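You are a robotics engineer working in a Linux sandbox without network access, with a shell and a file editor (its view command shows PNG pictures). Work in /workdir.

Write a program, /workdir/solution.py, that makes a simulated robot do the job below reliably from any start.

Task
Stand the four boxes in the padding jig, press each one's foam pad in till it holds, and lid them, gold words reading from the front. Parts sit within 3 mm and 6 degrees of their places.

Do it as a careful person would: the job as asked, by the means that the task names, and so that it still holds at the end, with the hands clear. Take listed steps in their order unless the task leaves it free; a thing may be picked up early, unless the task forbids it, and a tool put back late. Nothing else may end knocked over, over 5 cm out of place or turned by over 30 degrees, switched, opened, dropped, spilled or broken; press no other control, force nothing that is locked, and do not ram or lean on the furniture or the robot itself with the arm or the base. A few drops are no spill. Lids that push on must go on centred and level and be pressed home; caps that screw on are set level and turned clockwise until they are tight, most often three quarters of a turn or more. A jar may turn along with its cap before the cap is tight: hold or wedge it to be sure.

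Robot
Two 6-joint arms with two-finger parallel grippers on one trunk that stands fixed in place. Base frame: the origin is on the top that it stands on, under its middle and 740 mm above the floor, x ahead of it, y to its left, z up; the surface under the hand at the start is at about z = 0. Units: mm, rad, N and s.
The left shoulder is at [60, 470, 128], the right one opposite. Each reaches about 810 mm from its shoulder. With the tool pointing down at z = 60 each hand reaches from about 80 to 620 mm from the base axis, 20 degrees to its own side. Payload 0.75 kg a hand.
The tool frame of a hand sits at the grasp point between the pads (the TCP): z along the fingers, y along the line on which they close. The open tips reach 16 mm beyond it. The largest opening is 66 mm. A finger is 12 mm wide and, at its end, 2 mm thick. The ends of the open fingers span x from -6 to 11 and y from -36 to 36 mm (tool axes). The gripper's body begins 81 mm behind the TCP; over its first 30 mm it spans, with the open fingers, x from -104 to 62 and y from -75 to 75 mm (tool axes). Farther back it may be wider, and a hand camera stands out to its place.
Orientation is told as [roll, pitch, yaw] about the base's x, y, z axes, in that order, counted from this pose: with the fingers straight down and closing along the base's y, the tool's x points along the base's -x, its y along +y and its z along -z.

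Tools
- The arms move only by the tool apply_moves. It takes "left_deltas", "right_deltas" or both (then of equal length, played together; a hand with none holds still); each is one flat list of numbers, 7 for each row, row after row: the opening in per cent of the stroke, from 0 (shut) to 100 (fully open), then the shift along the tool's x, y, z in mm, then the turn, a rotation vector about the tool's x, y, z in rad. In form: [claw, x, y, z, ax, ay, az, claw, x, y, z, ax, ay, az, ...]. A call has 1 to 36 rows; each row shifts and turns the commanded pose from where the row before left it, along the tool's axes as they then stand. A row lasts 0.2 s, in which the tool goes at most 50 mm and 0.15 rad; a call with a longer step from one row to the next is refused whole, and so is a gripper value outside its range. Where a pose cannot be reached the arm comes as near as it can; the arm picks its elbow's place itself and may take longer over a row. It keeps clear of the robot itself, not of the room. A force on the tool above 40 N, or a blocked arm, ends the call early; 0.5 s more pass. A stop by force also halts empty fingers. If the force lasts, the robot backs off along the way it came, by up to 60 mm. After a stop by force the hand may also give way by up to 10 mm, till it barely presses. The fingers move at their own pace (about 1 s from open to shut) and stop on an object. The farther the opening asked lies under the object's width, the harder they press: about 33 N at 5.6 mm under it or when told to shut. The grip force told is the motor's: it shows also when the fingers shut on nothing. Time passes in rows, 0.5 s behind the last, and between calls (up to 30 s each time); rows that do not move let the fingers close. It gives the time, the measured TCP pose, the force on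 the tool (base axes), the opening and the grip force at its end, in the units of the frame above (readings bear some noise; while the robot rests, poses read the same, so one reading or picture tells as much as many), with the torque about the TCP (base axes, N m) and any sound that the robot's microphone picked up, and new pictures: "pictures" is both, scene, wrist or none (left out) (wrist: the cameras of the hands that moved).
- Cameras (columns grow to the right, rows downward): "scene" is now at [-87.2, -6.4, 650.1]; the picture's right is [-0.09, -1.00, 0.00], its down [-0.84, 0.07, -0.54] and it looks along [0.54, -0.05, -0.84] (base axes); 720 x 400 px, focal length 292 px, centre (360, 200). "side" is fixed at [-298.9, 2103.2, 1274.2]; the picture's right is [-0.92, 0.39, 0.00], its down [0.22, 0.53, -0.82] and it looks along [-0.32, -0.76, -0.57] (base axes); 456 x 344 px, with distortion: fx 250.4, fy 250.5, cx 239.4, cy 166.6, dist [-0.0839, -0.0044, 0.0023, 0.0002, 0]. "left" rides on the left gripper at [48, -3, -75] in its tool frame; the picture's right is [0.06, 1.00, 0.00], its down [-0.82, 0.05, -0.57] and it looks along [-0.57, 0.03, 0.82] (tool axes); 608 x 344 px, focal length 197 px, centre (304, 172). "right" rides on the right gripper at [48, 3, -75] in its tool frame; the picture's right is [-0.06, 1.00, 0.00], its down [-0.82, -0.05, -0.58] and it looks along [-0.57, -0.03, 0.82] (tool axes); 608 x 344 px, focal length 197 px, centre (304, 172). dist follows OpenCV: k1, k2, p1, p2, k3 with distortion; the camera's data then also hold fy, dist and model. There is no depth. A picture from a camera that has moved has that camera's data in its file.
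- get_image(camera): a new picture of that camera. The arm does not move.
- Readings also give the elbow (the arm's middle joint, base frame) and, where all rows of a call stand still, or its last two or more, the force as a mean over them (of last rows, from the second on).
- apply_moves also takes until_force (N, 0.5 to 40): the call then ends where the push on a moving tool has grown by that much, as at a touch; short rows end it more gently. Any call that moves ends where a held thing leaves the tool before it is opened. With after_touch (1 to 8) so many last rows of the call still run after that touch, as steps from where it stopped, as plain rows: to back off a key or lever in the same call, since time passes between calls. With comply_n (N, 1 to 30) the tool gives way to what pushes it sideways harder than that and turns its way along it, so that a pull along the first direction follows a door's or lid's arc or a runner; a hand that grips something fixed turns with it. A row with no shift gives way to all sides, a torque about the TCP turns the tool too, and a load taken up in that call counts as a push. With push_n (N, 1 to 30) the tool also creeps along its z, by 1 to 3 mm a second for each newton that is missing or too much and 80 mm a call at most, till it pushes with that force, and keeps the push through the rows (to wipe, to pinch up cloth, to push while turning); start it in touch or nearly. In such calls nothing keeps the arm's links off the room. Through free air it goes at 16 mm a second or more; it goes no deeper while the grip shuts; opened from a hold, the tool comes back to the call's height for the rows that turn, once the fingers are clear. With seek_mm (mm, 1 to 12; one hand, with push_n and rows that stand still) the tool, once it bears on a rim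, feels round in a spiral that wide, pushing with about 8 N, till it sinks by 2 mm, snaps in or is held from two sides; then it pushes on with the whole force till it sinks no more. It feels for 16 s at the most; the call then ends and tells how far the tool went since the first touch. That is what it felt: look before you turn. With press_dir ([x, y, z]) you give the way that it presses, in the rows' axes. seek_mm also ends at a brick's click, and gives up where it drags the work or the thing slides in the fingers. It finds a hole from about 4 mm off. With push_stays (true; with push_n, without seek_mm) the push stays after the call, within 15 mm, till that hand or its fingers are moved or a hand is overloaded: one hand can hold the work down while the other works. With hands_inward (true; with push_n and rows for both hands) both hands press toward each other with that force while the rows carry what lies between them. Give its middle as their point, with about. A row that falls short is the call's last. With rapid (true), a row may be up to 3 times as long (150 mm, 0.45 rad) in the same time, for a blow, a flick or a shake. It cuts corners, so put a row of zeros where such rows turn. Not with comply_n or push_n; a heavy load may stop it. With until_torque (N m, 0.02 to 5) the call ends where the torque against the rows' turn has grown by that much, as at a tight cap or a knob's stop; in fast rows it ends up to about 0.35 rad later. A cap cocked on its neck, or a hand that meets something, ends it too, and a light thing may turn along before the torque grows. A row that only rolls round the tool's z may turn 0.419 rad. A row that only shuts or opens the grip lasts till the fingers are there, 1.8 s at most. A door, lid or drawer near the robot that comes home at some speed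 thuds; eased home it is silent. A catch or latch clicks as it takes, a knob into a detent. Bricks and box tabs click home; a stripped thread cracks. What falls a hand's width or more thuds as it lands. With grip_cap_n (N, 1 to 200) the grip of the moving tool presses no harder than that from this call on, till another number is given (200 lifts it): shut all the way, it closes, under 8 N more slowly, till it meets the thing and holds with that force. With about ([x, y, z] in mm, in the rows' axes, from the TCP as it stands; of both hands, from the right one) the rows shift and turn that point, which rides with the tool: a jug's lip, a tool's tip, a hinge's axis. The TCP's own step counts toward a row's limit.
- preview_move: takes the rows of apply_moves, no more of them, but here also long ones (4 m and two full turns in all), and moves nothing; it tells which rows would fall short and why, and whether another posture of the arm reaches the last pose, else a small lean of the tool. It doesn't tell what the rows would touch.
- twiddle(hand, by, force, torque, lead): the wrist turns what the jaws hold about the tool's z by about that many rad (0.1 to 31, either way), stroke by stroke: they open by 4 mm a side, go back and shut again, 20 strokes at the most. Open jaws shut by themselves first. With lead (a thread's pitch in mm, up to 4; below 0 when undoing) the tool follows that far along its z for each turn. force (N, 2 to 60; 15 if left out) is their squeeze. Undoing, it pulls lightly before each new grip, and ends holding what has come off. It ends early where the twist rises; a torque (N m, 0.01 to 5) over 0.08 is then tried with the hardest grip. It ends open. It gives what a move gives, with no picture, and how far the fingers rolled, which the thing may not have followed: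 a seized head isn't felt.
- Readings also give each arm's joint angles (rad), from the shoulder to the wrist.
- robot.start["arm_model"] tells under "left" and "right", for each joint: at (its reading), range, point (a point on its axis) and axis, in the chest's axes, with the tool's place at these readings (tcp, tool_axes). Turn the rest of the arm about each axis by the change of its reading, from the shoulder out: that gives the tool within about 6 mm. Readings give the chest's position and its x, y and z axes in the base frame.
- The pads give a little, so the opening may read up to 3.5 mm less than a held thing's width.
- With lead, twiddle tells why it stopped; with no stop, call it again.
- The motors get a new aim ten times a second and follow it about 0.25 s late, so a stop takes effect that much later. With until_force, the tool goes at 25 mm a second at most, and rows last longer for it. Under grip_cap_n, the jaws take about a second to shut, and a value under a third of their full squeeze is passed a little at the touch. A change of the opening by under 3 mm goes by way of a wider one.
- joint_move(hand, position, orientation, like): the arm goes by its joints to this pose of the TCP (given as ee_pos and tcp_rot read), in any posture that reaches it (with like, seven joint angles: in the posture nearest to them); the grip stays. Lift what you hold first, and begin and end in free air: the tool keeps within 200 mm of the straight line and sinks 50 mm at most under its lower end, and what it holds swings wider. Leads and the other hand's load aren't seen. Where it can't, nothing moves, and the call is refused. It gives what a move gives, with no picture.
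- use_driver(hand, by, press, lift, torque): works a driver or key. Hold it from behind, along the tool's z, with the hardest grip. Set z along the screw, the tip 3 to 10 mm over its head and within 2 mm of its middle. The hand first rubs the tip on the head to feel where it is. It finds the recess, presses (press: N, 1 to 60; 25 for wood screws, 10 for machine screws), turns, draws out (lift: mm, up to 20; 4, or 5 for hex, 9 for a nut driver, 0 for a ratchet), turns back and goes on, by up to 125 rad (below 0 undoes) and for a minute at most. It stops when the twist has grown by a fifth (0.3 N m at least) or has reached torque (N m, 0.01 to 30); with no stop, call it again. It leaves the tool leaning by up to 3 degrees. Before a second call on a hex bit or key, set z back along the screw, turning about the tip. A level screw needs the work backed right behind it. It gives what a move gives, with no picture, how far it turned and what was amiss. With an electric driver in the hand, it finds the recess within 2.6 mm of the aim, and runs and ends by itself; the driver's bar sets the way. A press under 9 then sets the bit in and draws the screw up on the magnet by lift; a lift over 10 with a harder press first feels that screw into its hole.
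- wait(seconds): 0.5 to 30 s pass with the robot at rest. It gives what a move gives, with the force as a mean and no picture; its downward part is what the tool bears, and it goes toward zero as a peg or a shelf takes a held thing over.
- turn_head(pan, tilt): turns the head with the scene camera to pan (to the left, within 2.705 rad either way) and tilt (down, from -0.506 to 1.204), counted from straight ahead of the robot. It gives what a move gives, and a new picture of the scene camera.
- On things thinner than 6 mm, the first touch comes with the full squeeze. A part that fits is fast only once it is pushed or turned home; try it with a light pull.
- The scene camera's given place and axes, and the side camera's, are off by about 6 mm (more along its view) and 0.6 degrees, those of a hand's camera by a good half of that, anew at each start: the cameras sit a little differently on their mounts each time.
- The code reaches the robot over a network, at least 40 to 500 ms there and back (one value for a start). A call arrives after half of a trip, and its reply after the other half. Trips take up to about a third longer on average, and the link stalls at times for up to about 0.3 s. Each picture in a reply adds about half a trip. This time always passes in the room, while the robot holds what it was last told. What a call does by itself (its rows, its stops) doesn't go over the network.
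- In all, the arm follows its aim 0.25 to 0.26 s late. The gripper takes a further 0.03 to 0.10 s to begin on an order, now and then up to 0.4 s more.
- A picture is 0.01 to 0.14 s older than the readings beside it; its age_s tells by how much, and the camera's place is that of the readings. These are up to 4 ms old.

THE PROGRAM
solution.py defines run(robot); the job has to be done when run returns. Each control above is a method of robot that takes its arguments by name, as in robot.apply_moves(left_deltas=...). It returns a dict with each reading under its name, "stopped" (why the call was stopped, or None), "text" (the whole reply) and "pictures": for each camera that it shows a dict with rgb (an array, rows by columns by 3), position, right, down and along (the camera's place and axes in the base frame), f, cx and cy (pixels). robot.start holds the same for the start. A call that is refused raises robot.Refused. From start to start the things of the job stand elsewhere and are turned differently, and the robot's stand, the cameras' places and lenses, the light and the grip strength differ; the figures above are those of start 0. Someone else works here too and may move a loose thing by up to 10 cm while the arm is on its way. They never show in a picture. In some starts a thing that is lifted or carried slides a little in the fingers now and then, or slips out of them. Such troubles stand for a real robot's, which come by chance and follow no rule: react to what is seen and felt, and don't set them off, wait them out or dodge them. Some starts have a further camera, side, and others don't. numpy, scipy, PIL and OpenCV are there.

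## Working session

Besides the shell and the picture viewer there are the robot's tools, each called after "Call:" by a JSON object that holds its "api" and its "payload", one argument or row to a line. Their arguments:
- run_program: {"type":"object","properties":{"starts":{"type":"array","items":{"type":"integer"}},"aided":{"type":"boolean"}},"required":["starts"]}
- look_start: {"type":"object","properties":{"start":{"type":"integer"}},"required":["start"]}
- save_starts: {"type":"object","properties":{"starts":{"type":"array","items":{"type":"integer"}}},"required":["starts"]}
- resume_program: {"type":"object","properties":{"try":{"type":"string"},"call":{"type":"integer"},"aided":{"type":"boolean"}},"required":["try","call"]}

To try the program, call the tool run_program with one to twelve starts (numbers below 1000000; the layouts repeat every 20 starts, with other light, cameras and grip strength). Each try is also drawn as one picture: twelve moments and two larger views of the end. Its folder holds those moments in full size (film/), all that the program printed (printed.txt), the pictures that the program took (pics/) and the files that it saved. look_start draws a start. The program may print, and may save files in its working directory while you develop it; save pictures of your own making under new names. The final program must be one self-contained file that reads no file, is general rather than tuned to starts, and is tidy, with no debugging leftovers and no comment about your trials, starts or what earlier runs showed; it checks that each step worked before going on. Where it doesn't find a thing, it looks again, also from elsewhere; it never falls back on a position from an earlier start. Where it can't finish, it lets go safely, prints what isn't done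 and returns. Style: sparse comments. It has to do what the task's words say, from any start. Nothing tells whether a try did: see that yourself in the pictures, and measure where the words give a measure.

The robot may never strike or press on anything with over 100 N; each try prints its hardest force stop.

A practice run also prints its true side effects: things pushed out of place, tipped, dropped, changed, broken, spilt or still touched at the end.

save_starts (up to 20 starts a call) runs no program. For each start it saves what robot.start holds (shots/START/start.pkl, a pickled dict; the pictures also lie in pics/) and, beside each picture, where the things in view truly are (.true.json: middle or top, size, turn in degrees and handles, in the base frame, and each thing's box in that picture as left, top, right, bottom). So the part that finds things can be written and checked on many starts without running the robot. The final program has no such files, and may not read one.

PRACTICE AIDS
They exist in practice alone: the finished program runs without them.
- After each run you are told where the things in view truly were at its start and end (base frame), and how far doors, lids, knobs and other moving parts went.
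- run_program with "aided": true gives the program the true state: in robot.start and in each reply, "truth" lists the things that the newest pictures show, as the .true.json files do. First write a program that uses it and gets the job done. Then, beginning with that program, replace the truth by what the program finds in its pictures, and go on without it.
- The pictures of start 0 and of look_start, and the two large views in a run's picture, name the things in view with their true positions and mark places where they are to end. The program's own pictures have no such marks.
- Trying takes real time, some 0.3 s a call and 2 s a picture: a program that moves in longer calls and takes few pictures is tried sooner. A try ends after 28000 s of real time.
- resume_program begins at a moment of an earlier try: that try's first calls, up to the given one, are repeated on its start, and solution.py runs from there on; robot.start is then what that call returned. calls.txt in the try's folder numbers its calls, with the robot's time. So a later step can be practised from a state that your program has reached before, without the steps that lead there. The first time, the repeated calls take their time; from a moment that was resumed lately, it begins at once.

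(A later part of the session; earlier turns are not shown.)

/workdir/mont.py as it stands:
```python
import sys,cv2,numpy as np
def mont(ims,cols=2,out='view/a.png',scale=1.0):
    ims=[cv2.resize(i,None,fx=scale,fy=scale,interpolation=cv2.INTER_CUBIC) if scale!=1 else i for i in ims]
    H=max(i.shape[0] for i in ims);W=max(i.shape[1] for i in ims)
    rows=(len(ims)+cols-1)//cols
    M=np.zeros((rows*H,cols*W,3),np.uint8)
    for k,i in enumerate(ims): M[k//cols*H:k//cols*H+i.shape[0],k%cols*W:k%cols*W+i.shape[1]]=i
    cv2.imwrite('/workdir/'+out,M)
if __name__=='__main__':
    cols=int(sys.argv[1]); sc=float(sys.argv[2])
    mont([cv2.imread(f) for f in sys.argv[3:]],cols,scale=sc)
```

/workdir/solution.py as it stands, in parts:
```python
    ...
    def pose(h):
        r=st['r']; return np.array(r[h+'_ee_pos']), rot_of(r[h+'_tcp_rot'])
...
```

View /workdir/view/a.png

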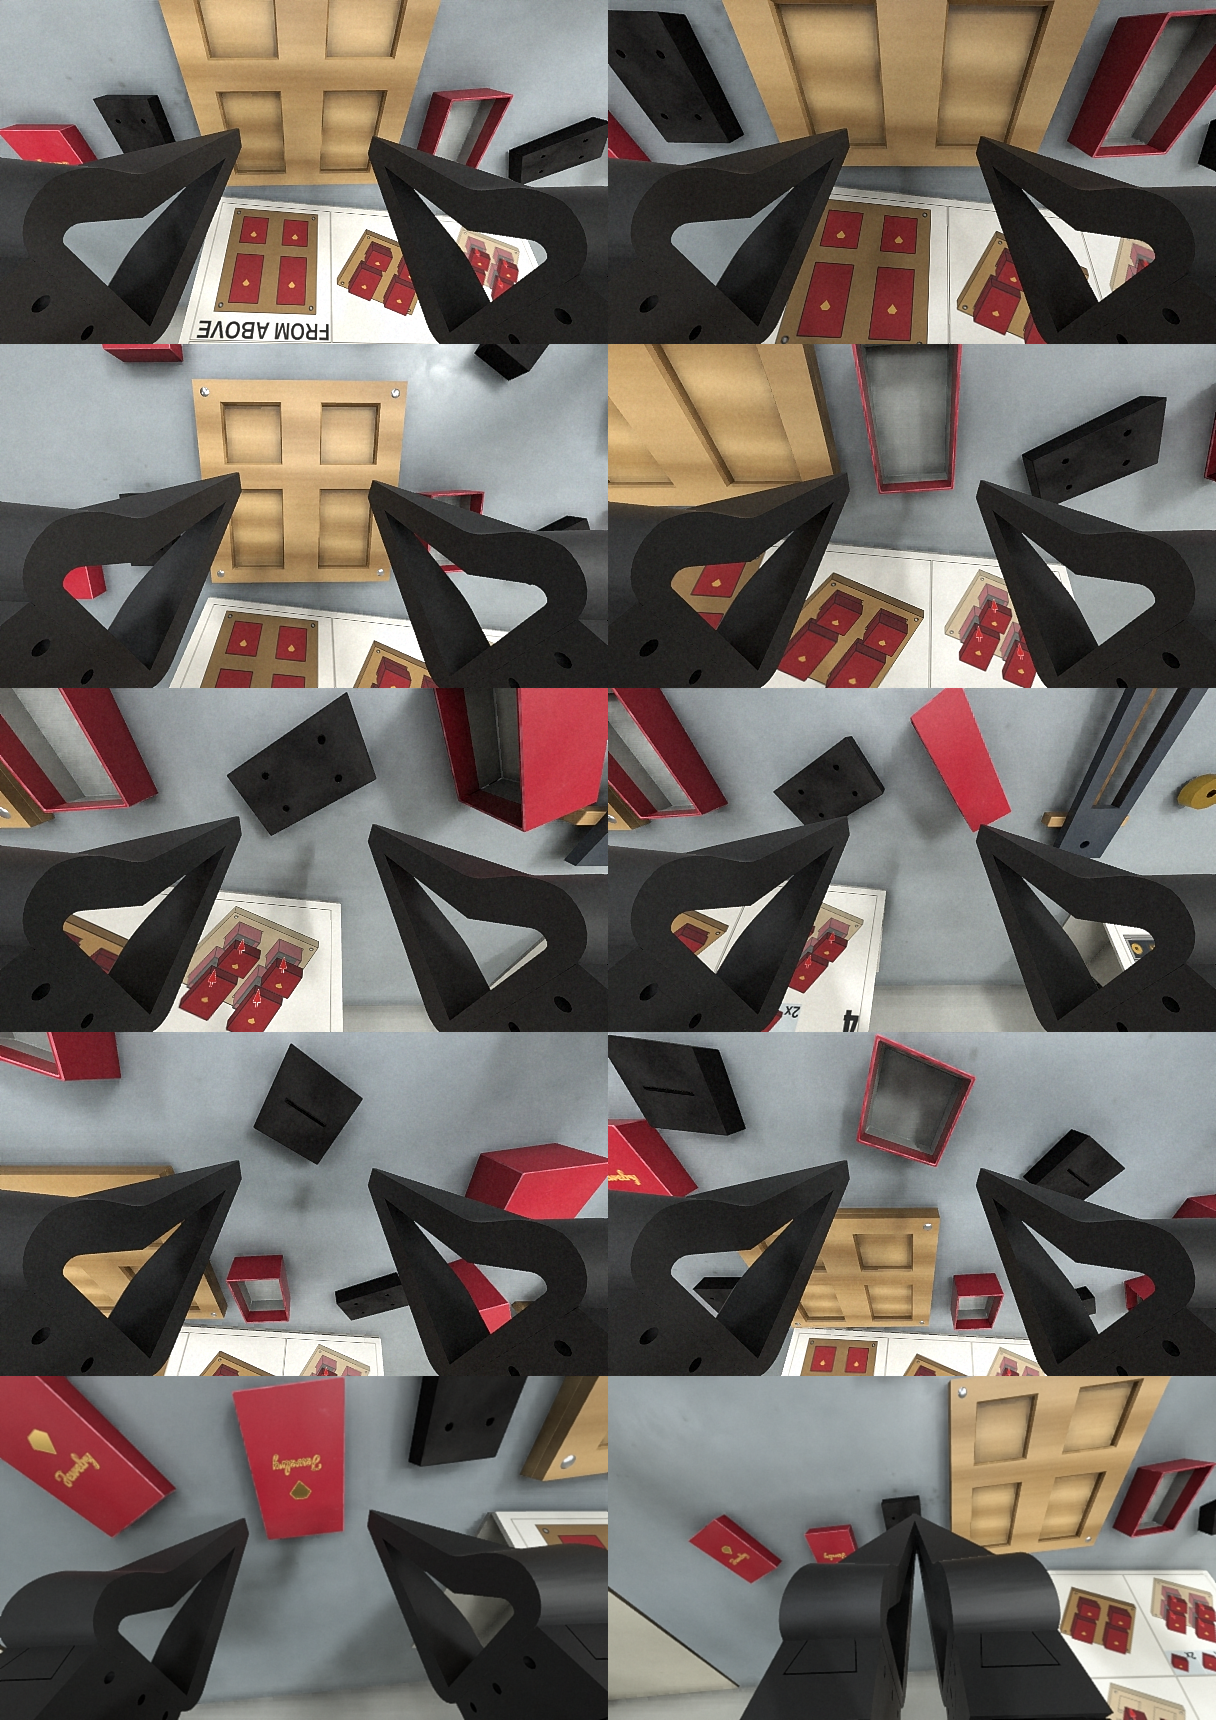

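```bash
cd /workdir/runs/003_start0/pics; python3 -c "
import cv2,sys
sys.path.insert(0,'/workdir')
from mont import mont
def c(f,x,y,w=200,h=150): return cv2.resize(cv2.imread(f)[y:y+h,x:x+w],None,fx=3,fy=3,interpolation=cv2.INTER_NEAREST)
mont([c('014_left.png',185,25),c('035_left.png',210,0),c('085_right.png',200,0),c('022_left.png',408,10),c('090_right.png',200,0),c('025_left.png',408,0)],2)
"
```

```text
(no output)
```

View /workdir/view/a.png

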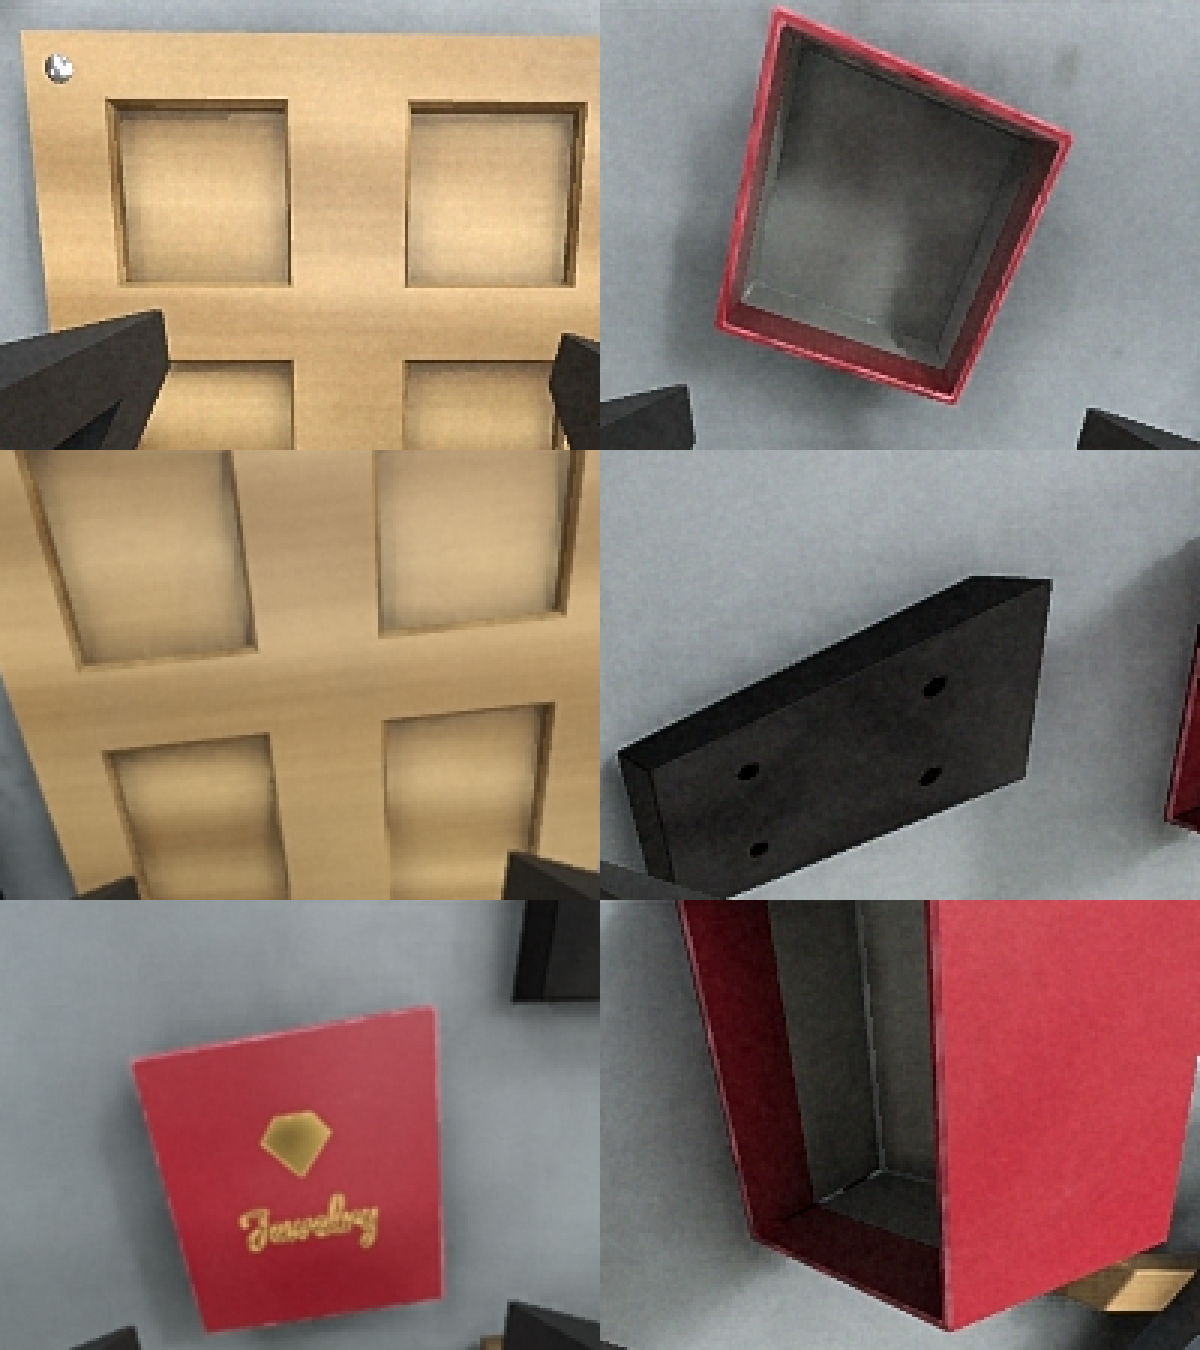

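```bash
mkdir -p /workdir/dev; cd /workdir/dev; cat > jigmeasure.py <<'E'
import pickle,numpy as np,cv2,sys
sys.path.insert(0,'/workdir')
from mont import mont
from scipy.spatial.transform import Rotation as Rot
from scipy.optimize import least_squares
st,L=pickle.load(open('/workdir/runs/003_start0/log.pkl','rb'))
pics=[(tag,c,p,r) for tag,k,r in L for c,p in r.get('pictures',{}).items()]
for i,(tag,c,p,r) in enumerate(pics): print(i,tag,c)
def rect(p,z,x0,x1,y0,y1,s):
    X,Y=np.meshgrid(np.arange(x1,x0,-1/s),np.arange(y1,y0,-1/s),indexing='ij')
    P=np.stack([X,Y,0*X+z],-1)-p['position']
    u=p['f']*(P@p['right'])/(P@p['along'])+p['cx']-.5; v=p['f']*(P@p['down'])/(P@p['along'])+p['cy']-.5
    return cv2.remap(p['rgb'][...,::-1].copy(),u.astype('f4'),v.astype('f4'),cv2.INTER_CUBIC)
mont([rect(pics[i][2],14,190,430,-80,160,2.5) for i in (0,1,4,13)],2)
E
python3 jigmeasure.py
```

```text
0 head scene
1 left [330, 40, 200] [0, 0, 0] left
2 left [330, 40, 120] [0, 0, 0] left
3 left [380, 40, 70] [0, 0, 0] left
4 left [320, 40, 120] [0, 0.4, 0] left
5 left [330, 40, 120] [0, 0, -0.8] left
6 left [330, 40, 120] [0, 0, 0.8] left
7 left [390, 189, 70] [0, 0, 0] left
8 left [410, 314, 60] [0, 0, 0] left
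9 left [390, 380, 100] [0, 0, 0] left
10 left [260, 388, 80] [0, 0, 0] left
11 left [210, 234, 60] [0, 0, 0] left
12 left [165, 111, 70] [0, 0, 0] left
13 right [330, 40, 200] [0, 0, 0] right
14 right [330, 40, 120] [0, 0, 0] right
15 right [420, -210, 60] [0, 0, 0] right
16 right [200, -97, 60] [0, 0, 0] right
17 right [300, -100, 150] [0, 0, 0] scene
18 right [300, -100, 150] [0, 0, 0] right
19 right [300, -100, 150] [0, 0, 0] scene
20 right [300, -100, 150] [0, 0, 0] right
21 right [300, -100, 150] [0, 0, 1.57] scene
22 right [300, -100, 150] [0, 0, 1.57] right
```

View /workdir/view/a.png

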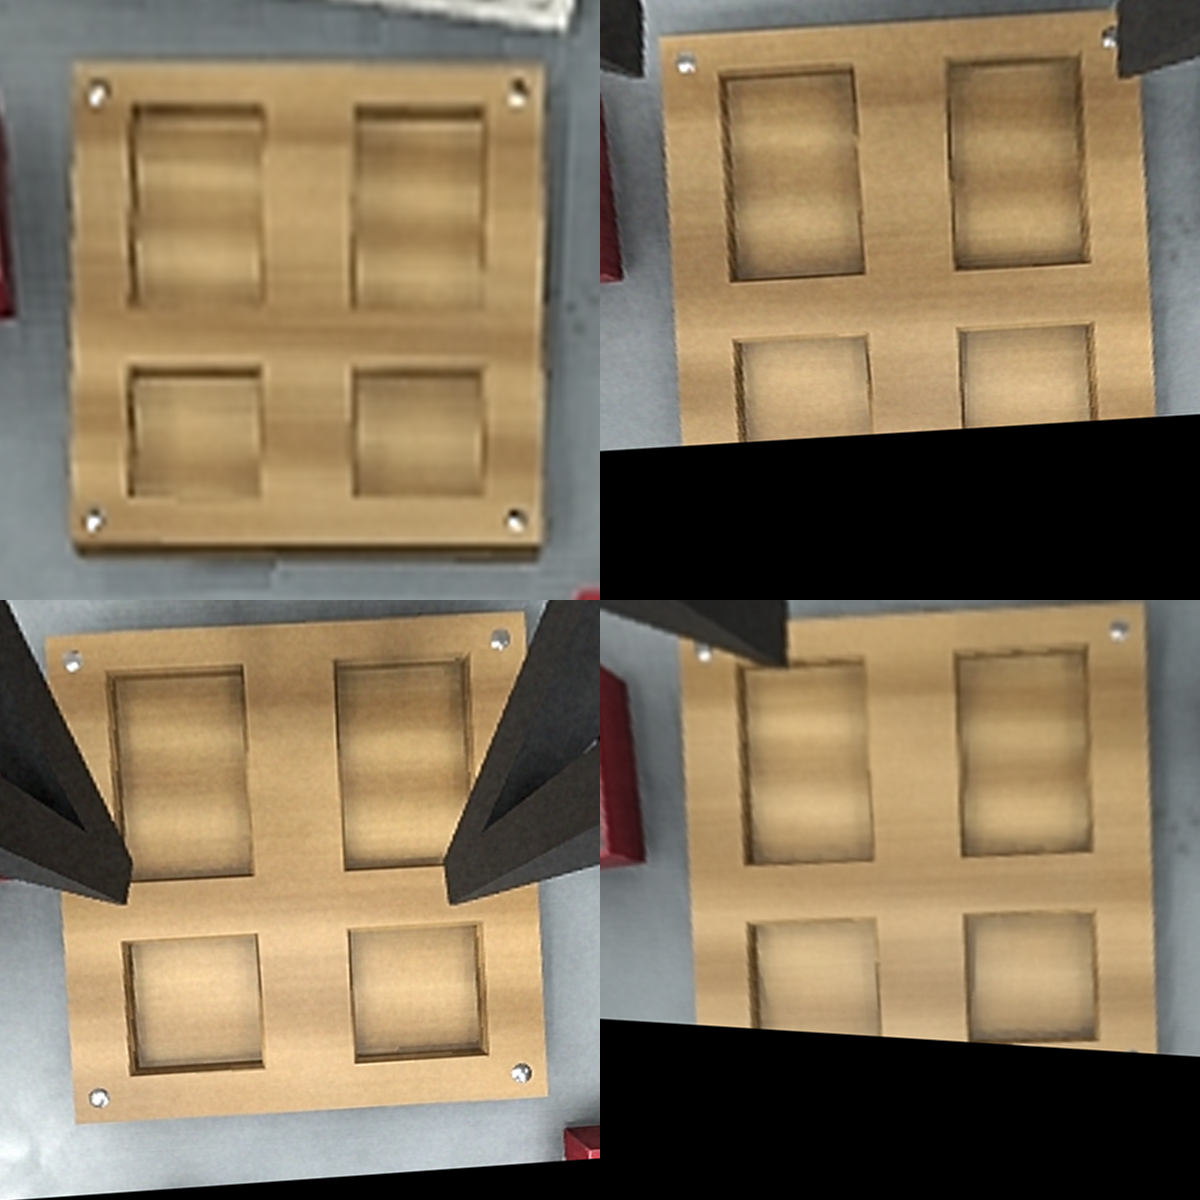

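```bash
cd /workdir/dev; cat > fing.py <<'E'
import pickle,numpy as np,cv2,sys
sys.path.insert(0,'/workdir')
from mont import mont
from scipy.spatial.transform import Rotation as Rot
R0=np.diag([-1.,1,-1])
st,L=pickle.load(open('/workdir/runs/003_start0/log.pkl','rb'))
pics=[(tag,c,p,r) for tag,k,r in L for c,p in r.get('pictures',{}).items()]
ims=[]
for i in (1,7,12,16,18,20):
    tag,c,p,r=pics[i]
    Rt=Rot.from_euler('xyz',r[c+'_tcp_rot']).as_matrix()@R0
    Rc=np.stack([p['right'],p['down'],p['along']],1)
    print(c,r[c+'_gripper_width'],(Rt.T@(p['position']-r[c+'_ee_pos'])).round(2),(Rt.T@Rc).T.round(4).tolist())
    if i>12:
        im=(255*(p['rgb'][...,::-1]/255.)**.5).astype('u1')
        im=cv2.resize(im[100:],None,fx=2,fy=2,interpolation=cv2.INTER_CUBIC)
        for x in range(0,608,50): cv2.line(im,(2*x,0),(2*x,600),(0,255,0),1); cv2.putText(im,str(x),(2*x,12),0,.4,(0,0,255))
        for y in range(100,344,50): cv2.line(im,(0,2*y-200),(1300,2*y-200),(0,255,0),1); cv2.putText(im,str(y),(0,2*y-202),0,.4,(0,0,255))
        ims.append(im)
mont(ims,1)
E
python3 fing.py
```

```text
left 66.0 [ 47.56  -2.46 -74.7 ] [[0.0595, 0.9982, 0.0008], [-0.8164, 0.049, -0.5754], [-0.5743, 0.0335, 0.8179]]
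left 66.0 [ 47.84  -2.54 -74.81] [[0.0598, 0.9982, 0.0005], [-0.8158, 0.0491, -0.5763], [-0.5753, 0.0341, 0.8173]]
left 66.0 [ 47.85  -2.7  -75.  ] [[0.0595, 0.9982, -0.0007], [-0.8172, 0.0482, -0.5744], [-0.5733, 0.0348, 0.8186]]
right 66.0 [ 48.18   1.95 -74.14] [[-0.0616, 0.9982, -0.0003], [-0.8163, -0.0506, -0.5754], [-0.5743, -0.0353, 0.8178]]
right 46.0 [ 48.3    2.34 -74.08] [[-0.0614, 0.9982, -0.0004], [-0.8164, -0.0505, -0.5753], [-0.5743, -0.0351, 0.8179]]
right 0.0 [ 48.43   2.2  -74.26] [[-0.06, 0.9982, -0.0006], [-0.8164, -0.0494, -0.5754], [-0.5744, -0.0341, 0.8179]]
```

View /workdir/view/a.png

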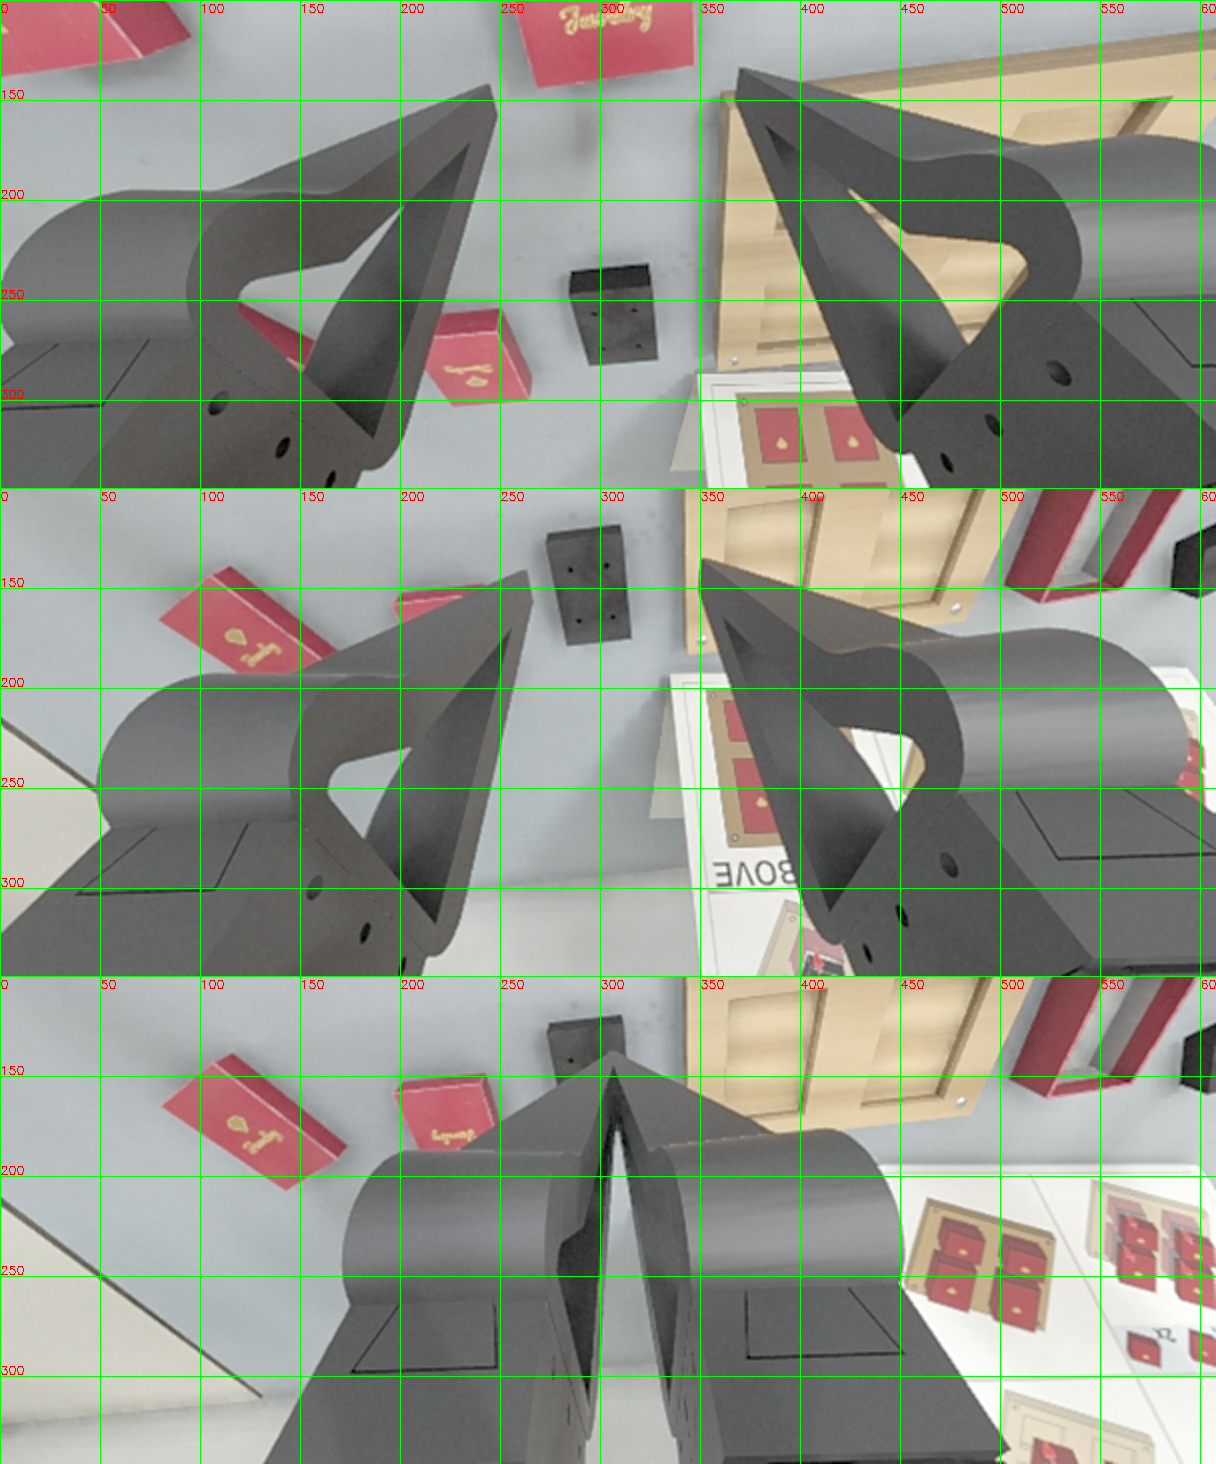

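```bash
cd /workdir/dev; cat > fing2.py <<'E'
import pickle,numpy as np,cv2,sys
from scipy.ndimage import map_coordinates
from scipy.optimize import least_squares
def nominal(h):
    s=1 if h=='left' else -1
    al=np.array([-0.5743,0.0344*s,0.8179]); al/=np.linalg.norm(al)
    r=np.array([0.0602*s,0.9982,0]); r-=al*(al@r); r/=np.linalg.norm(r)
    return np.stack([r,np.cross(al,r),al],1), np.array([48,-2.6*s,-74.7])
def line(g,a,b,r=9):
    # dark side to the left of a->b normal
    a=np.array(a,float);b=np.array(b,float);d=(b-a)/np.linalg.norm(b-a);n=np.array([-d[1],d[0]])
    t=np.linspace(0,1,60);k=np.arange(-r,r+.01,.25)
    P=a+t[:,None,None]*(b-a)+k[None,:,None]*n
    v=map_coordinates(g,[P[...,1]-.5,P[...,0]-.5],order=1)
    return a,b,n,t,k,v
def fit(g,a,b,inside):
    a,b,n,t,k,v=line(g,a,b)
    s=np.sign((np.array(inside)-a)@n)
    G=-s*(v[:,4:]-v[:,:-4]);kk=k[2:-2]
    G=np.clip(G,0,None)*np.exp(-(np.minimum(v[:,4:],v[:,:-4])/90)**4)
    best=max((np.sqrt(map_coordinates(G,[np.arange(60),(o0+(o1-o0)*t-kk[0])*4],order=1)).sum(),o0,o1) for o0 in np.arange(-8,8,.2) for o1 in np.arange(o0-2,o0+2,.2))
    A=np.r_[a+best[1]*n,1];B=np.r_[b+best[2]*n,1]
    return np.cross(A,B),best[0]
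def tips(p,h,w=66):
    g=p['rgb'].astype('f4').max(2)
    if h=='left': S=[((236,129),(150,160),(240,147),(196,300),(200,170)),((378,137),(460,176),(371,153),(405,300),(400,180))]
    else: S=[((234,141),(150,175),(241,156),(203,300),(200,190)),((378,131),(460,160),(369,147),(420,300),(410,175))]
    out=[]
    for a,b,c,d,i in S:
        l1,s1=fit(g,a,b,i);l2,s2=fit(g,c,d,i)
        x=np.cross(l1,l2);out.append([*(x[:2]/x[2]),l1[0]/l1[1],l2[1]/l2[0],s1,s2])
    return np.array(out)
if __name__=='__main__':
  np.set_printoptions(precision=2,suppress=True,linewidth=200)
  for h in ('left','right'):
    A=[]
    for s in range(20):
        st=pickle.load(open(f'/workdir/shots/{s}/start.pkl','rb'))
        A.append(tips(st['pictures'][h],h)); 
        if s<8: print(h,s,A[-1].ravel())
    m=np.median(A,0); print(m, np.std(A,0))
    R,c=nominal(h)
    for sg,r in zip((-1,1),m):
        d=R@np.array([(r[0]-304)/197,(r[1]-172)/197,1]); print(c+d*(sg*33-c[1])/d[1])
E
python3 fing2.py
```

```text
left 0 [244.3  124.5    0.34   0.28  86.51  97.95 373.4  137.61  -0.5   -0.25 110.13  76.8 ]
left 1 [239.22 123.06   0.34   0.3  124.41  69.63 357.87 128.84  -0.45  -0.25 148.64 119.89]
left 2 [239.87 125.16   0.34   0.3  124.77  81.74 372.35 133.32  -0.46  -0.25 101.98  77.21]
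left 3 [239.36 122.16   0.34   0.29  96.   100.91 372.93 130.67  -0.5   -0.25 163.    59.62]
left 4 [241.51 120.38   0.34   0.3  105.16  83.   372.94 133.19  -0.45  -0.25 113.92 107.09]
left 5 [243.65 118.77   0.39   0.29 128.84  27.69 372.09 129.74  -0.45  -0.25 104.38  93.38]
left 6 [237.55 126.69   0.39   0.28  85.76  51.54 361.56 129.62  -0.45  -0.25 105.92 110.67]
left 7 [243.33 118.25   0.39   0.3  177.32  81.5  370.66 124.74  -0.47  -0.25  75.97  52.92]
[[240.12 123.9    0.34   0.3  121.24  75.51]
 [371.6  132.67  -0.46  -0.25 110.32  91.43]] [[ 2.59  4.07  0.02  0.01 29.74 24.58]
 [ 5.49  4.66  0.02  0.01 33.09 24.72]]
[  8.2 -33.   22. ]
[10.11 33.   15.76]
right 0 [253.36 137.69   0.4    0.28 325.94 309.26 367.33 128.76  -0.33  -0.35 162.42 123.18]
right 1 [241.27 133.3    0.38   0.28 276.95 129.29 367.41 122.9   -0.33  -0.35 113.47  98.3 ]
right 2 [247.56 133.04   0.38   0.28 352.52 146.81 366.79 124.17  -0.33  -0.35 129.02 120.78]
right 3 [256.36 129.89   0.38   0.28 270.35 204.4  370.79 127.21  -0.38  -0.34  95.97  56.56]
right 4 [241.7  136.99   0.38   0.28 346.46 127.64 355.94 125.24  -0.33  -0.35 148.58 168.38]
right 5 [243.09 133.46   0.38   0.28 214.89 132.15 365.25 121.56  -0.33  -0.35 118.11 100.31]
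right 6 [236.23 143.99   0.39   0.28  43.35  14.38 373.86 137.82  -0.35  -0.35  35.59  91.96]
right 7 [245.94 129.16   0.38   0.28 213.99 151.7  364.77 121.4   -0.33  -0.35 101.17 126.89]
[[242.39 132.94   0.38   0.28 183.41 134.02]
 [365.01 123.53  -0.33  -0.35 123.56 107.14]] [[  5.16   4.22   0.02   0.   105.38  56.2 ]
 [  4.55   4.31   0.02   0.01  38.1   45.45]]
[  6.39 -33.    23.82]
[ 6.45 33.   26.98]
```

```bash
cd /workdir/dev; cat > p1_base.py <<'E'
"""Stands four jewellery boxes in their jig, presses in the pads and puts on the lids."""
import cv2
import numpy as np
from scipy.spatial.transform import Rotation

X, Y, Z = np.eye(3)
DEG = np.pi / 180
DOWN = np.diag([-1.0, 1.0, -1.0])

# Width, length, height. A lid's words stand upright toward its +y.
SIZES = {
    ('ring', 'box'): (50, 50, 34), ('earring', 'box'): (50, 80, 28),
    ('ring', 'pad'): (45, 45, 18), ('earring', 'pad'): (45, 75, 16),
    ('ring', 'lid'): (55, 55, 20), ('earring', 'lid'): (55, 85, 16),
    ('', 'jig'): (190, 195, 14),
}
POCKETS = [('earring', -45, 37.5), ('earring', 45, 37.5), ('ring', -45, -52.5), ('ring', 45, -52.5)]
POCKET_PLAY = 4.0
POCKET_DEPTH = 8.0
WALL = 2.0


def unit(v):
    return v / np.linalg.norm(v, axis=-1, keepdims=True)


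def turn(vector):
    return cv2.Rodrigues(np.asarray(vector, float))[0]


def turn_of(R):
    return Rotation.from_matrix(R).as_rotvec()


def frame(R=np.eye(3), p=(0, 0, 0)):
    T = np.eye(4)
    T[:3, :3], T[:3, 3] = R, p
    return T


def inv(T):
    return frame(T[:3, :3].T, -T[:3, :3].T @ T[:3, 3])


def carry(T, points):
    return np.asarray(points, float) @ T[:3, :3].T + T[:3, 3]


def shifted(T, d):
    return frame(T[:3, :3], T[:3, 3] + d)


def nudged(T, step):
    return frame(turn(step[3:]) @ T[:3, :3], T[:3, 3] + step[:3])


def gap(A, B):
    """The shift and the turn that take A to B."""
    return np.r_[B[:3, 3] - A[:3, 3], turn_of(B[:3, :3] @ A[:3, :3].T)]


def ramp(v, a, b):
    return np.clip((v - a) / (b - a), 0, 1)


def wrap(angle, period=2 * np.pi):
    return (angle + period / 2) % period - period / 2


E
cat > p2_vision.py <<'E'
# ---------------------------------------------------------------- models

RED, WOOD, DARK = range(3)
CORNERS = np.array([[x, y, z] for x in (-1, 1) for y in (-1, 1) for z in (-1, 1)], float)


def edge_points(a, b, face1, face2, pocket=False, spacing=2.0):
    """Rows of: point, tangent, the normals of the two faces that meet there, pocket flag."""
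    length = np.linalg.norm(b - a)
    t = np.linspace(1.5, length - 1.5, max(2, int(length / spacing))) / length
    rest = np.r_[(b - a) / length, face1, face2, pocket]
    return np.c_[a + t[:, None] * (b - a), np.tile(rest, (len(t), 1))]


def rim_points(centre, half, up, pocket=False):
    rows = []
    for across, along in ((X, Y), (Y, X)):
        for s in (-1, 1):
            mid = centre + s * across * (across[:2] @ half)
            reach = along * (along[:2] @ half)
            rows.append(edge_points(mid - reach, mid + reach, up, -s * across, pocket))
    return rows


class Part:
    def __init__(self, style, kind, pose):
        self.style, self.kind, self.pose = style, kind, pose
        self.size = np.array(SIZES[style, kind], float)
        self.half = h = self.size / 2
        self.colour = {'pad': DARK, 'jig': WOOD}.get(kind, RED)
        self.mouth = {'box': 1, 'lid': -1}.get(kind, 0)
        self.spread = np.zeros(6)
        self.held = False
        rows = []
        for i in range(3):
            e, f, g = np.roll(np.eye(3), -i, 0)
            for s in (-1, 1):
                for t in (-1, 1):
                    mid = (s * f + t * g) * h
                    rows.append(edge_points(mid - e * h, mid + e * h, s * f, t * g))
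        self.solids = [(np.zeros(3), h)]
        if self.mouth:
            rows += rim_points(self.mouth * Z * h, h[:2] - WALL, self.mouth * Z)
            self.solids = [(n * (h - WALL / 2), h + abs(n) * (WALL / 2 - h))
                           for n in (X, -X, Y, -Y, -self.mouth * Z)]
        if kind == 'jig':
            for name, x, y in POCKETS:
                opening = (np.array(SIZES[name, 'box'][:2]) + POCKET_PLAY) / 2
                rows += rim_points(np.array([x, y, h[2]]), opening, Z, True)
        self.edges = np.vstack(rows)

    def __str__(self):
        return f'{self.style} {self.kind}'.strip()

    @property
    def p(self):
        return self.pose[:3, 3]

    @property
    def R(self):
        return self.pose[:3, :3]

    def corners(self):
        return carry(self.pose, CORNERS * self.half)

    def hides(self, eye, points, grow):
        back = inv(self.pose)
        o = carry(back, eye)
        d = carry(back, points) - o
        d[abs(d) < 1e-9] = 1e-9
        hidden = np.zeros(len(points), bool)
        for centre, half in self.solids:
            a, b = (centre - half - grow - o) / d, (centre + half + grow - o) / d
            near, far = np.minimum(a, b).max(1), np.maximum(a, b).min(1)
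            hidden |= (near < far) & (near > 0) & (near < 1)
        return hidden


# ---------------------------------------------------------------- pictures

def sample(image, uv):
    uv = np.asarray(uv, np.float32) - np.float32(0.5)
    return cv2.remap(image, uv[..., 0], uv[..., 1], cv2.INTER_LINEAR, borderMode=cv2.BORDER_REPLICATE)


def colour_classes(rgb):
    """How red, how wooden (or golden) and how dark each pixel is."""
    r, g, b = cv2.split(rgb)
    red = ramp((r - g) / (r + g + 10), 0.2, 0.34) * ramp(r - g, 10, 22)
    wood = ramp((g - b) / (g + b + 10), 0.07, 0.13) * ramp(g - b, 8, 16) * ramp(r - g, -6, 4) * (1 - red)
    dark = ramp(np.maximum(np.maximum(r, g), b), 85, 55) * (1 - red) * (1 - wood)
    return cv2.merge([red, wood, dark])


class View:
    def __init__(self, picture):
        rgb = picture['rgb'].astype(np.float32)
        few = rgb[::4, ::4].reshape(-1, 3)
        top = few.max(1)
        grey = few[(top > 75) & (top < 240) & (few.min(1) > 0.74 * top)]
        if len(grey) > 200:
            tone = np.median(grey, 0)
            rgb = rgb * np.clip(150 / tone.mean(), 0.7, 1.4) * (tone.mean() / tone) ** 0.8
        self.rgb = rgb.astype(np.float32)
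        self.classes = colour_classes(cv2.GaussianBlur(self.rgb, (0, 0), 0.5))
        self.f = picture['f']
        self.centre = np.array([picture['cx'], picture['cy']])
        self.shape = rgb.shape[:2]
        axes = np.stack([picture['right'], picture['down'], picture['along']], 1)
        self.pose = frame(Rotation.from_matrix(axes).as_matrix(), picture['position'])
        self.blind = np.zeros(self.shape, np.uint8)

    @property
    def eye(self):
        return self.pose[:3, 3]

    def project(self, points):
        c = (np.asarray(points, float) - self.eye) @ self.pose[:3, :3]
        return self.f * c[..., :2] / np.maximum(c[..., 2:], 1) + self.centre

    def rays(self, uv):
        xy = (np.asarray(uv, float) - self.centre) / self.f
        return np.concatenate([xy, np.ones_like(xy[..., :1])], -1) @ self.pose[:3, :3].T

    def on_plane(self, uv, z):
        d = self.rays(uv)
        return self.eye + d * (z - self.eye[2]) / np.minimum(d[..., 2:], -1e-3)

    def open_at(self, uv, margin=3):
        h, w = self.shape
        inside = (uv > margin).all(1) & (uv < (w - margin, h - margin)).all(1)
        u, v = np.clip(uv, 0, (w - 1, h - 1)).astype(int).T
        return inside & (self.blind[v, u] == 0)

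    def move(self, pose, parts):
        for part in parts:
            if part.held:
                part.pose = pose @ inv(self.pose) @ part.pose
        self.pose = pose


class Outline:
    """The points on a part's edges that a view should show, with their normals in the picture."""

    def __init__(self, view, part, others):
        e = part.edges
        points = carry(part.pose, e[:, :3])
        tangent, f1, f2 = (e[:, i:i + 3] @ part.R.T for i in (3, 6, 9))
        to_eye = unit(view.eye - points)
        c1, c2 = (f1 * to_eye).sum(1), (f2 * to_eye).sum(1)
        pocket = e[:, 12] > 0
        crease = (c1 > 0) & (c2 > 0) & ~pocket
        uv = view.project(points)
        keep = ((c1 > 0) | (c2 > 0)) & view.open_at(uv) & ((points - view.eye) @ view.pose[:3, 2] > 20)
        scale = view.f / np.linalg.norm(view.eye - points, axis=1)
        keep &= ~crease | (np.minimum(c1, c2) * part.size.min() * scale > 5)
        if part.mouth:
            on_rim = (e[:, 2] * part.mouth > part.half[2] - 0.1)
            keep &= ~(crease & on_rim)
        if pocket.any():
            keep &= ~pocket | (scale > 0.6)
        index = np.flatnonzero(keep)
        for other in [part] + [o for o in others if o is not part]:
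            if len(index) and not (other.kind == 'jig' and (other is part or part.held)):
                near_points = points[index] + to_eye[index] * (0.3 if other is part else 2.5)
                index = index[~other.hides(view.eye, near_points, -0.1 if other is part else 1.2)]
        self.part, self.local = part, e[index, :3]
        self.pocket, self.crease = pocket[index], crease[index]
        self.uv = uv[index]
        along = view.project(points[index] + tangent[index]) - self.uv
        self.weight = np.minimum(1, np.linalg.norm(along, axis=1) * 2 / 3)
        self.along = unit(along + 1e-9)
        self.normal = self.along[:, ::-1] * (1, -1)
        inward = -np.where(((c1 > c2) | pocket)[:, None], f2, f1)[index]
        side = ((view.project(points[index] + inward) - self.uv) * self.normal).sum(1)
        self.normal *= np.where(side > 0, -1, 1)[:, None]

    def search(self, view, reach):
        """For each point the nearest fitting edge along the normal: its offset and its quality."""
        k = np.arange(-reach - 4, reach + 4.01, 0.5)
        line = self.uv[:, None] + k[None, :, None] * self.normal[:, None]
        rgb = sum(sample(view.rgb, line + s * self.along[:, None]) for s in (-1, 0, 1)) / 3
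        classes = sample(view.classes, line)
        own = classes[..., self.part.colour]
        n = len(k)

        def at(a, px):
            return a[:, 8 + int(2 * px):n - 8 + int(2 * px)]

        light = rgb.sum(2) + 20
        step = at(light, -1) / at(light, 1) - 1
        both = at(own, -2) * at(own, 2)
        contrast = np.linalg.norm(at(rgb, -1.5) - at(rgb, 1.5), axis=2)
        fit = np.maximum(at(own, -1), at(own, -2)) * (1 - at(own, 2)) * ramp(contrast, 10, 30)
        if self.part.colour == WOOD:
            fit = fit * (1 - at(classes[..., RED], 2)) * (1 - at(classes[..., DARK], 2))
        even = ramp(abs(at(light, -1.5) / at(light, -4) - 1), 0.2, 0.06)
        fit = np.where(self.pocket[:, None], both * ramp(step, 0.03, 0.16) * even, fit)
        fit = np.where(self.crease[:, None], both * ramp(abs(step), 0.06, 0.3), fit)
        slope = np.linalg.norm(at(rgb, -0.5) - at(rgb, 0.5), axis=2)
        offsets = k[8:-8]
        merit = fit * np.sqrt(slope) * np.exp(-0.5 * (offsets / reach) ** 2)
        best = merit.argmax(1)
        row = np.arange(len(best))
        window = best[:, None] + 8 + np.arange(-4, 5)
        profile = rgb[row[:, None], window]
        change = (np.diff(profile, axis=1) * (profile[:, -2] - profile[:, 1])[:, None]).sum(2)
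        change = np.maximum(change - 0.25 * change.max(1, keepdims=True), 0) + 1e-9
        fine = change @ np.arange(-1.75, 1.8, 0.5) / change.sum(1)
        quality = fit[row, best] * np.where(self.crease, 0.3, np.where(self.pocket, 0.6, 1))
        return offsets[best] + fine, quality


def shift_scores(view, outlines, reach, stride):
    """How well the outlines match the colours for each shift of the picture."""
    steps = np.arange(-reach, reach + 0.1, stride)
    shifts = np.stack(np.meshgrid(steps, steps), -1).reshape(-1, 2)
    score = np.zeros(len(shifts))
    for o in outlines:
        use = np.flatnonzero(~o.pocket & ~o.crease)[::2]
        if len(use):
            mask = np.ascontiguousarray(view.classes[..., o.part.colour]) * (view.blind == 0)
            uv, n = o.uv[use, None] + shifts, max(1.5, stride) * o.normal[use, None]
            score += o.weight[use] @ np.maximum(sample(mask, uv - n) - sample(mask, uv + n), -0.3)
    return shifts, score


def aim_view(view, parts, reach):
    """Turns the view till the standing parts roughly lie on their colours."""
    start, best = view.pose, (-np.inf, view.pose)
    for yaw in (0, -2.5 * DEG, 2.5 * DEG):
        view.move(nudged(start, np.r_[0, 0, 0, 0, 0, yaw]), parts)
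        shifts, score = shift_scores(view, [Outline(view, p, parts) for p in parts if not p.held], reach, 2)
        score *= 1 - 0.15 * (shifts ** 2).sum(1) / reach ** 2 - abs(yaw)
        du, dv = shifts[score.argmax()] / view.f / 1.15
        if score.max() > best[0]:
            best = score.max(), view.pose @ frame(turn([dv, -du, 0]))
    view.move(best[1], parts)


def fit_edges(view, parts, spread, reaches=(6, 4, 2.5, 2), only=None):
    """Fits the view's pose (within spread) and those of the parts (within theirs) to the edges.

    Leaves in each part how much of its outline was looked for, and the share that was found.
    """
    used = parts if only is None else only
    prior = np.concatenate([spread] + [p.spread for p in used])
    free = prior > 0
    moved = np.zeros(len(prior))
    for reach in reaches:
        found = []
        for i, part in enumerate(used):
            o = Outline(view, part, parts)
            part.shown, part.found = 0.0, 0.0
            if len(o.uv) > 3:
                offset, quality = o.search(view, reach)
                found.append((i, o, o.uv + offset[:, None] * o.normal, quality))
        for _ in range(3):
            H = np.diag(1 / np.maximum(prior, 1e-6) ** 2)
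            g = -H @ moved
            for i, o, target, quality in found:
                part = o.part
                points = carry(part.pose, o.local)
                c = (points - view.eye) @ view.pose[:3, :3]
                miss = ((target - view.project(points)) * o.normal).sum(1)
                a = np.c_[o.normal, -(o.normal * c[:, :2]).sum(1) / c[:, 2]] * view.f / c[:, 2:]
                a = a @ view.pose[:3, :3].T
                J = np.c_[-a, -np.cross(points - view.eye, a), a, np.cross(points - part.p, a)]
                J[:, :6] *= not part.held
                w = o.weight * quality / (1 + (miss / (0.3 * reach)) ** 2) ** 2
                where = np.r_[0:6, 6 * i + 6:6 * i + 12]
                H[np.ix_(where, where)] += (J.T * w) @ J
                g[where] += (J.T * w) @ miss
                plain = o.weight * ~o.crease * ~o.pocket
                part.shown = plain.sum()
                part.found = plain @ ((abs(miss) < 1.2) & (quality > 0.3)) / max(part.shown, 1e-6)
            step = np.zeros(len(prior))
            covariance = np.linalg.inv(H[np.ix_(free, free)])
            step[free] = covariance @ g[free]
            moved += step
            for i, part in enumerate(used):
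                part.pose = nudged(part.pose, step[6 * i + 6:6 * i + 12])
            view.move(nudged(view.pose, step[:6]), parts)
    doubt = np.zeros(len(prior))
    doubt[free] = np.sqrt(np.diag(covariance))
    view.doubt = doubt[:6]
    for i, part in enumerate(used):
        part.doubt = doubt[6 * i + 6:6 * i + 12]
    view.found = found


E
cat > util.py <<'E'
import pickle,sys,json,glob,os,time
sys.path.insert(0,'/workdir')
from mont import mont
for _f in sorted(glob.glob('/workdir/dev/p[0-9]_*.py')): exec(compile(open(_f).read(),_f,'exec'))
np.set_printoptions(precision=2,suppress=True,linewidth=200)
def truth_parts(things):
    out=[]
    for t in things:
        w=t['name'].split()
        if w[0] not in('ring','earring'): continue
        R=turn(Z*t['yaw']*DEG)
        if t['tilt']>135: R=R@turn(Y*np.pi)
        elif t['tilt']>45: R=R@turn(Y*np.pi/2)
        out.append(Part(w[0],w[-1],frame(R,t['centre'])))
    return out
def draw(view,parts,s=2,found=True):
    im=cv2.resize(np.clip(view.rgb[...,::-1],0,255).astype('u1'),None,fx=s,fy=s,interpolation=cv2.INTER_CUBIC)
    cs,_=cv2.findContours(cv2.resize(view.blind,None,fx=s,fy=s),cv2.RETR_LIST,cv2.CHAIN_APPROX_SIMPLE); cv2.drawContours(im,cs,-1,(255,0,255),1)
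    for p in parts:
        o=Outline(view,p,parts)
        for uv,c in zip(o.uv,o.crease):
            cv2.circle(im,tuple(((uv*s-.5)*16).astype(int)),12,(255,255,0) if c else (0,255,0),-1,cv2.LINE_AA,4)
    return im
def read_tcp(r,h): return frame(Rotation.from_euler('xyz',r[h+'_tcp_rot']).as_matrix()@DOWN,r[h+'_ee_pos'])
E
cat > t1.py <<'E'
from util import *
st,L=pickle.load(open('/workdir/runs/003_start0/log.pkl','rb'))
pics=[(tag,c,p,r) for tag,k,r in L for c,p in r.get('pictures',{}).items()]
parts=truth_parts(st['truth'])
jig=Part('','jig',frame(turn(-Z*np.pi/2),(309,37,7))); parts.append(jig)
ims=[]
for i,(tag,c,p,r) in enumerate(pics):
    if i in(17,19,21): continue
    t=time.time()
    v=View(p); T0=v.pose
    if c!='scene':
        cv2.fillPoly(v.blind,[np.array([(250,122),(250,160),(205,344),(0,344),(0,138),(100,150)]),np.array([(362,126),(362,160),(405,344),(608,344),(608,158),(500,165)])],1)
        aim_view(v,parts,24)
    jig.spread=np.array([5,5,0,0,0,.05]) if i==0 else np.zeros(6)
    fit_edges(v,parts,np.array([8,8,8,.06,.06,.06]))
    g=gap(T0,v.pose)
    print(i,tag,g[:3],g[3:]/DEG,v.doubt[:3],v.doubt[3:]/DEG,round(time.time()-t,2))
    if i==0: print(jig.p,turn_of(jig.R)/DEG)
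    if i in(0,2,4,8,12,15): ims.append(draw(v,parts,1.5)[:420,100:820] if i else draw(v,parts,2)[240:660,300:1020])
mont(ims,2)
E
python3 t1.py
```

```text
0 head [1.88 2.23 4.52] [-0.12 -0.57  0.25] [2.14 1.75 1.57] [0.11 0.2  0.07] 0.23
[322.16  40.33   7.  ] [ -0.    -0.   -90.17]
1 left [330, 40, 200] [0, 0, 0] [-5.66  3.22  0.19] [ 0.62 -0.63 -2.98] [1.05 0.24 0.37] [0.04 0.22 0.03] 0.3
2 left [330, 40, 120] [0, 0, 0] [-3.29  2.59 -0.23] [ 0.59 -0.56 -3.18] [0.52 0.23 0.2 ] [0.05 0.15 0.04] 0.19
3 left [380, 40, 70] [0, 0, 0] [-0.84 -0.12  0.01] [ 1.25 -0.29 -2.97] [0.53 0.28 0.14] [0.08 0.2  0.06] 0.16
4 left [320, 40, 120] [0, 0.4, 0] [-0.09  1.81  0.08] [-0.33  0.31 -3.27] [0.65 0.57 0.16] [0.14 0.17 0.06] 0.14
5 left [330, 40, 120] [0, 0, -0.8] [6.23 2.98 1.46] [ 0.59  1.14 -3.36] [0.32 0.28 0.17] [0.08 0.08 0.03] 0.18
6 left [330, 40, 120] [0, 0, 0.8] [2.25 0.5  0.13] [ 0.56  0.81 -2.99] [0.53 0.34 0.19] [0.09 0.13 0.04] 0.16
7 left [390, 189, 70] [0, 0, 0] [ 1.45 -0.28  0.16] [ 1.28  0.81 -3.03] [0.72 0.21 0.19] [0.06 0.29 0.05] 0.1
8 left [410, 314, 60] [0, 0, 0] [-0.38  0.71  1.28] [ 1.    0.34 -3.23] [0.7  0.28 0.19] [0.1  0.32 0.06] 0.1
9 left [390, 380, 100] [0, 0, 0] [-1.78  0.76  2.16] [ 1.07  0.33 -2.96] [0.91 0.57 0.74] [0.2 0.3 0.1] 0.09
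10 left [260, 388, 80] [0, 0, 0] [ 1.38 -0.    2.98] [ 1.44  1.37 -3.11] [0.29 0.34 0.31] [0.13 0.12 0.06] 0.1
11 left [210, 234, 60] [0, 0, 0] [1.03 1.93 2.09] [ 0.35  0.7  -3.33] [0.15 0.24 0.18] [0.08 0.07 0.03] 0.13
12 left [165, 111, 70] [0, 0, 0] [2.63 2.05 3.42] [ 0.43  1.09 -3.26] [0.15 0.16 0.14] [0.05 0.05 0.03] 0.16
13 right [330, 40, 200] [0, 0, 0] [-6.6   0.39  6.42] [ 1.67  0.7  -2.06] [1.17 0.3  0.37] [0.05 0.24 0.03] 0.2
14 right [330, 40, 120] [0, 0, 0] [-4.7  -0.14  6.43] [ 1.94  0.82 -2.22] [0.64 0.33 0.22] [0.08 0.16 0.05] 0.14
15 right [420, -210, 60] [0, 0, 0] [-6.42  1.05  6.4 ] [ 1.7   0.28 -4.  ] [0.6  0.2  0.15] [0.06 0.27 0.07] 0.11
16 right [200, -97, 60] [0, 0, 0] [-5.38 -0.76  7.24] [ 1.92  1.46 -3.67] [0.16 0.2  0.14] [0.06 0.06 0.03] 0.16
18 right [300, -100, 150] [0, 0, 0] [-2.33 -4.76  6.75] [ 2.35  1.98 -2.83] [0.79 0.43 0.38] [0.08 0.17 0.07] 0.15
20 right [300, -100, 150] [0, 0, 0] [-1.46 -4.02  6.33] [ 2.25  1.46 -2.31] [1.64 0.65 0.69] [0.14 0.33 0.15] 0.16
22 right [300, -100, 150] [0, 0, 1.57] [ 0.96 -6.81  4.88] [ 1.64  2.12 -3.04] [0.7  0.26 0.29] [0.06 0.14 0.05] 0.37
```

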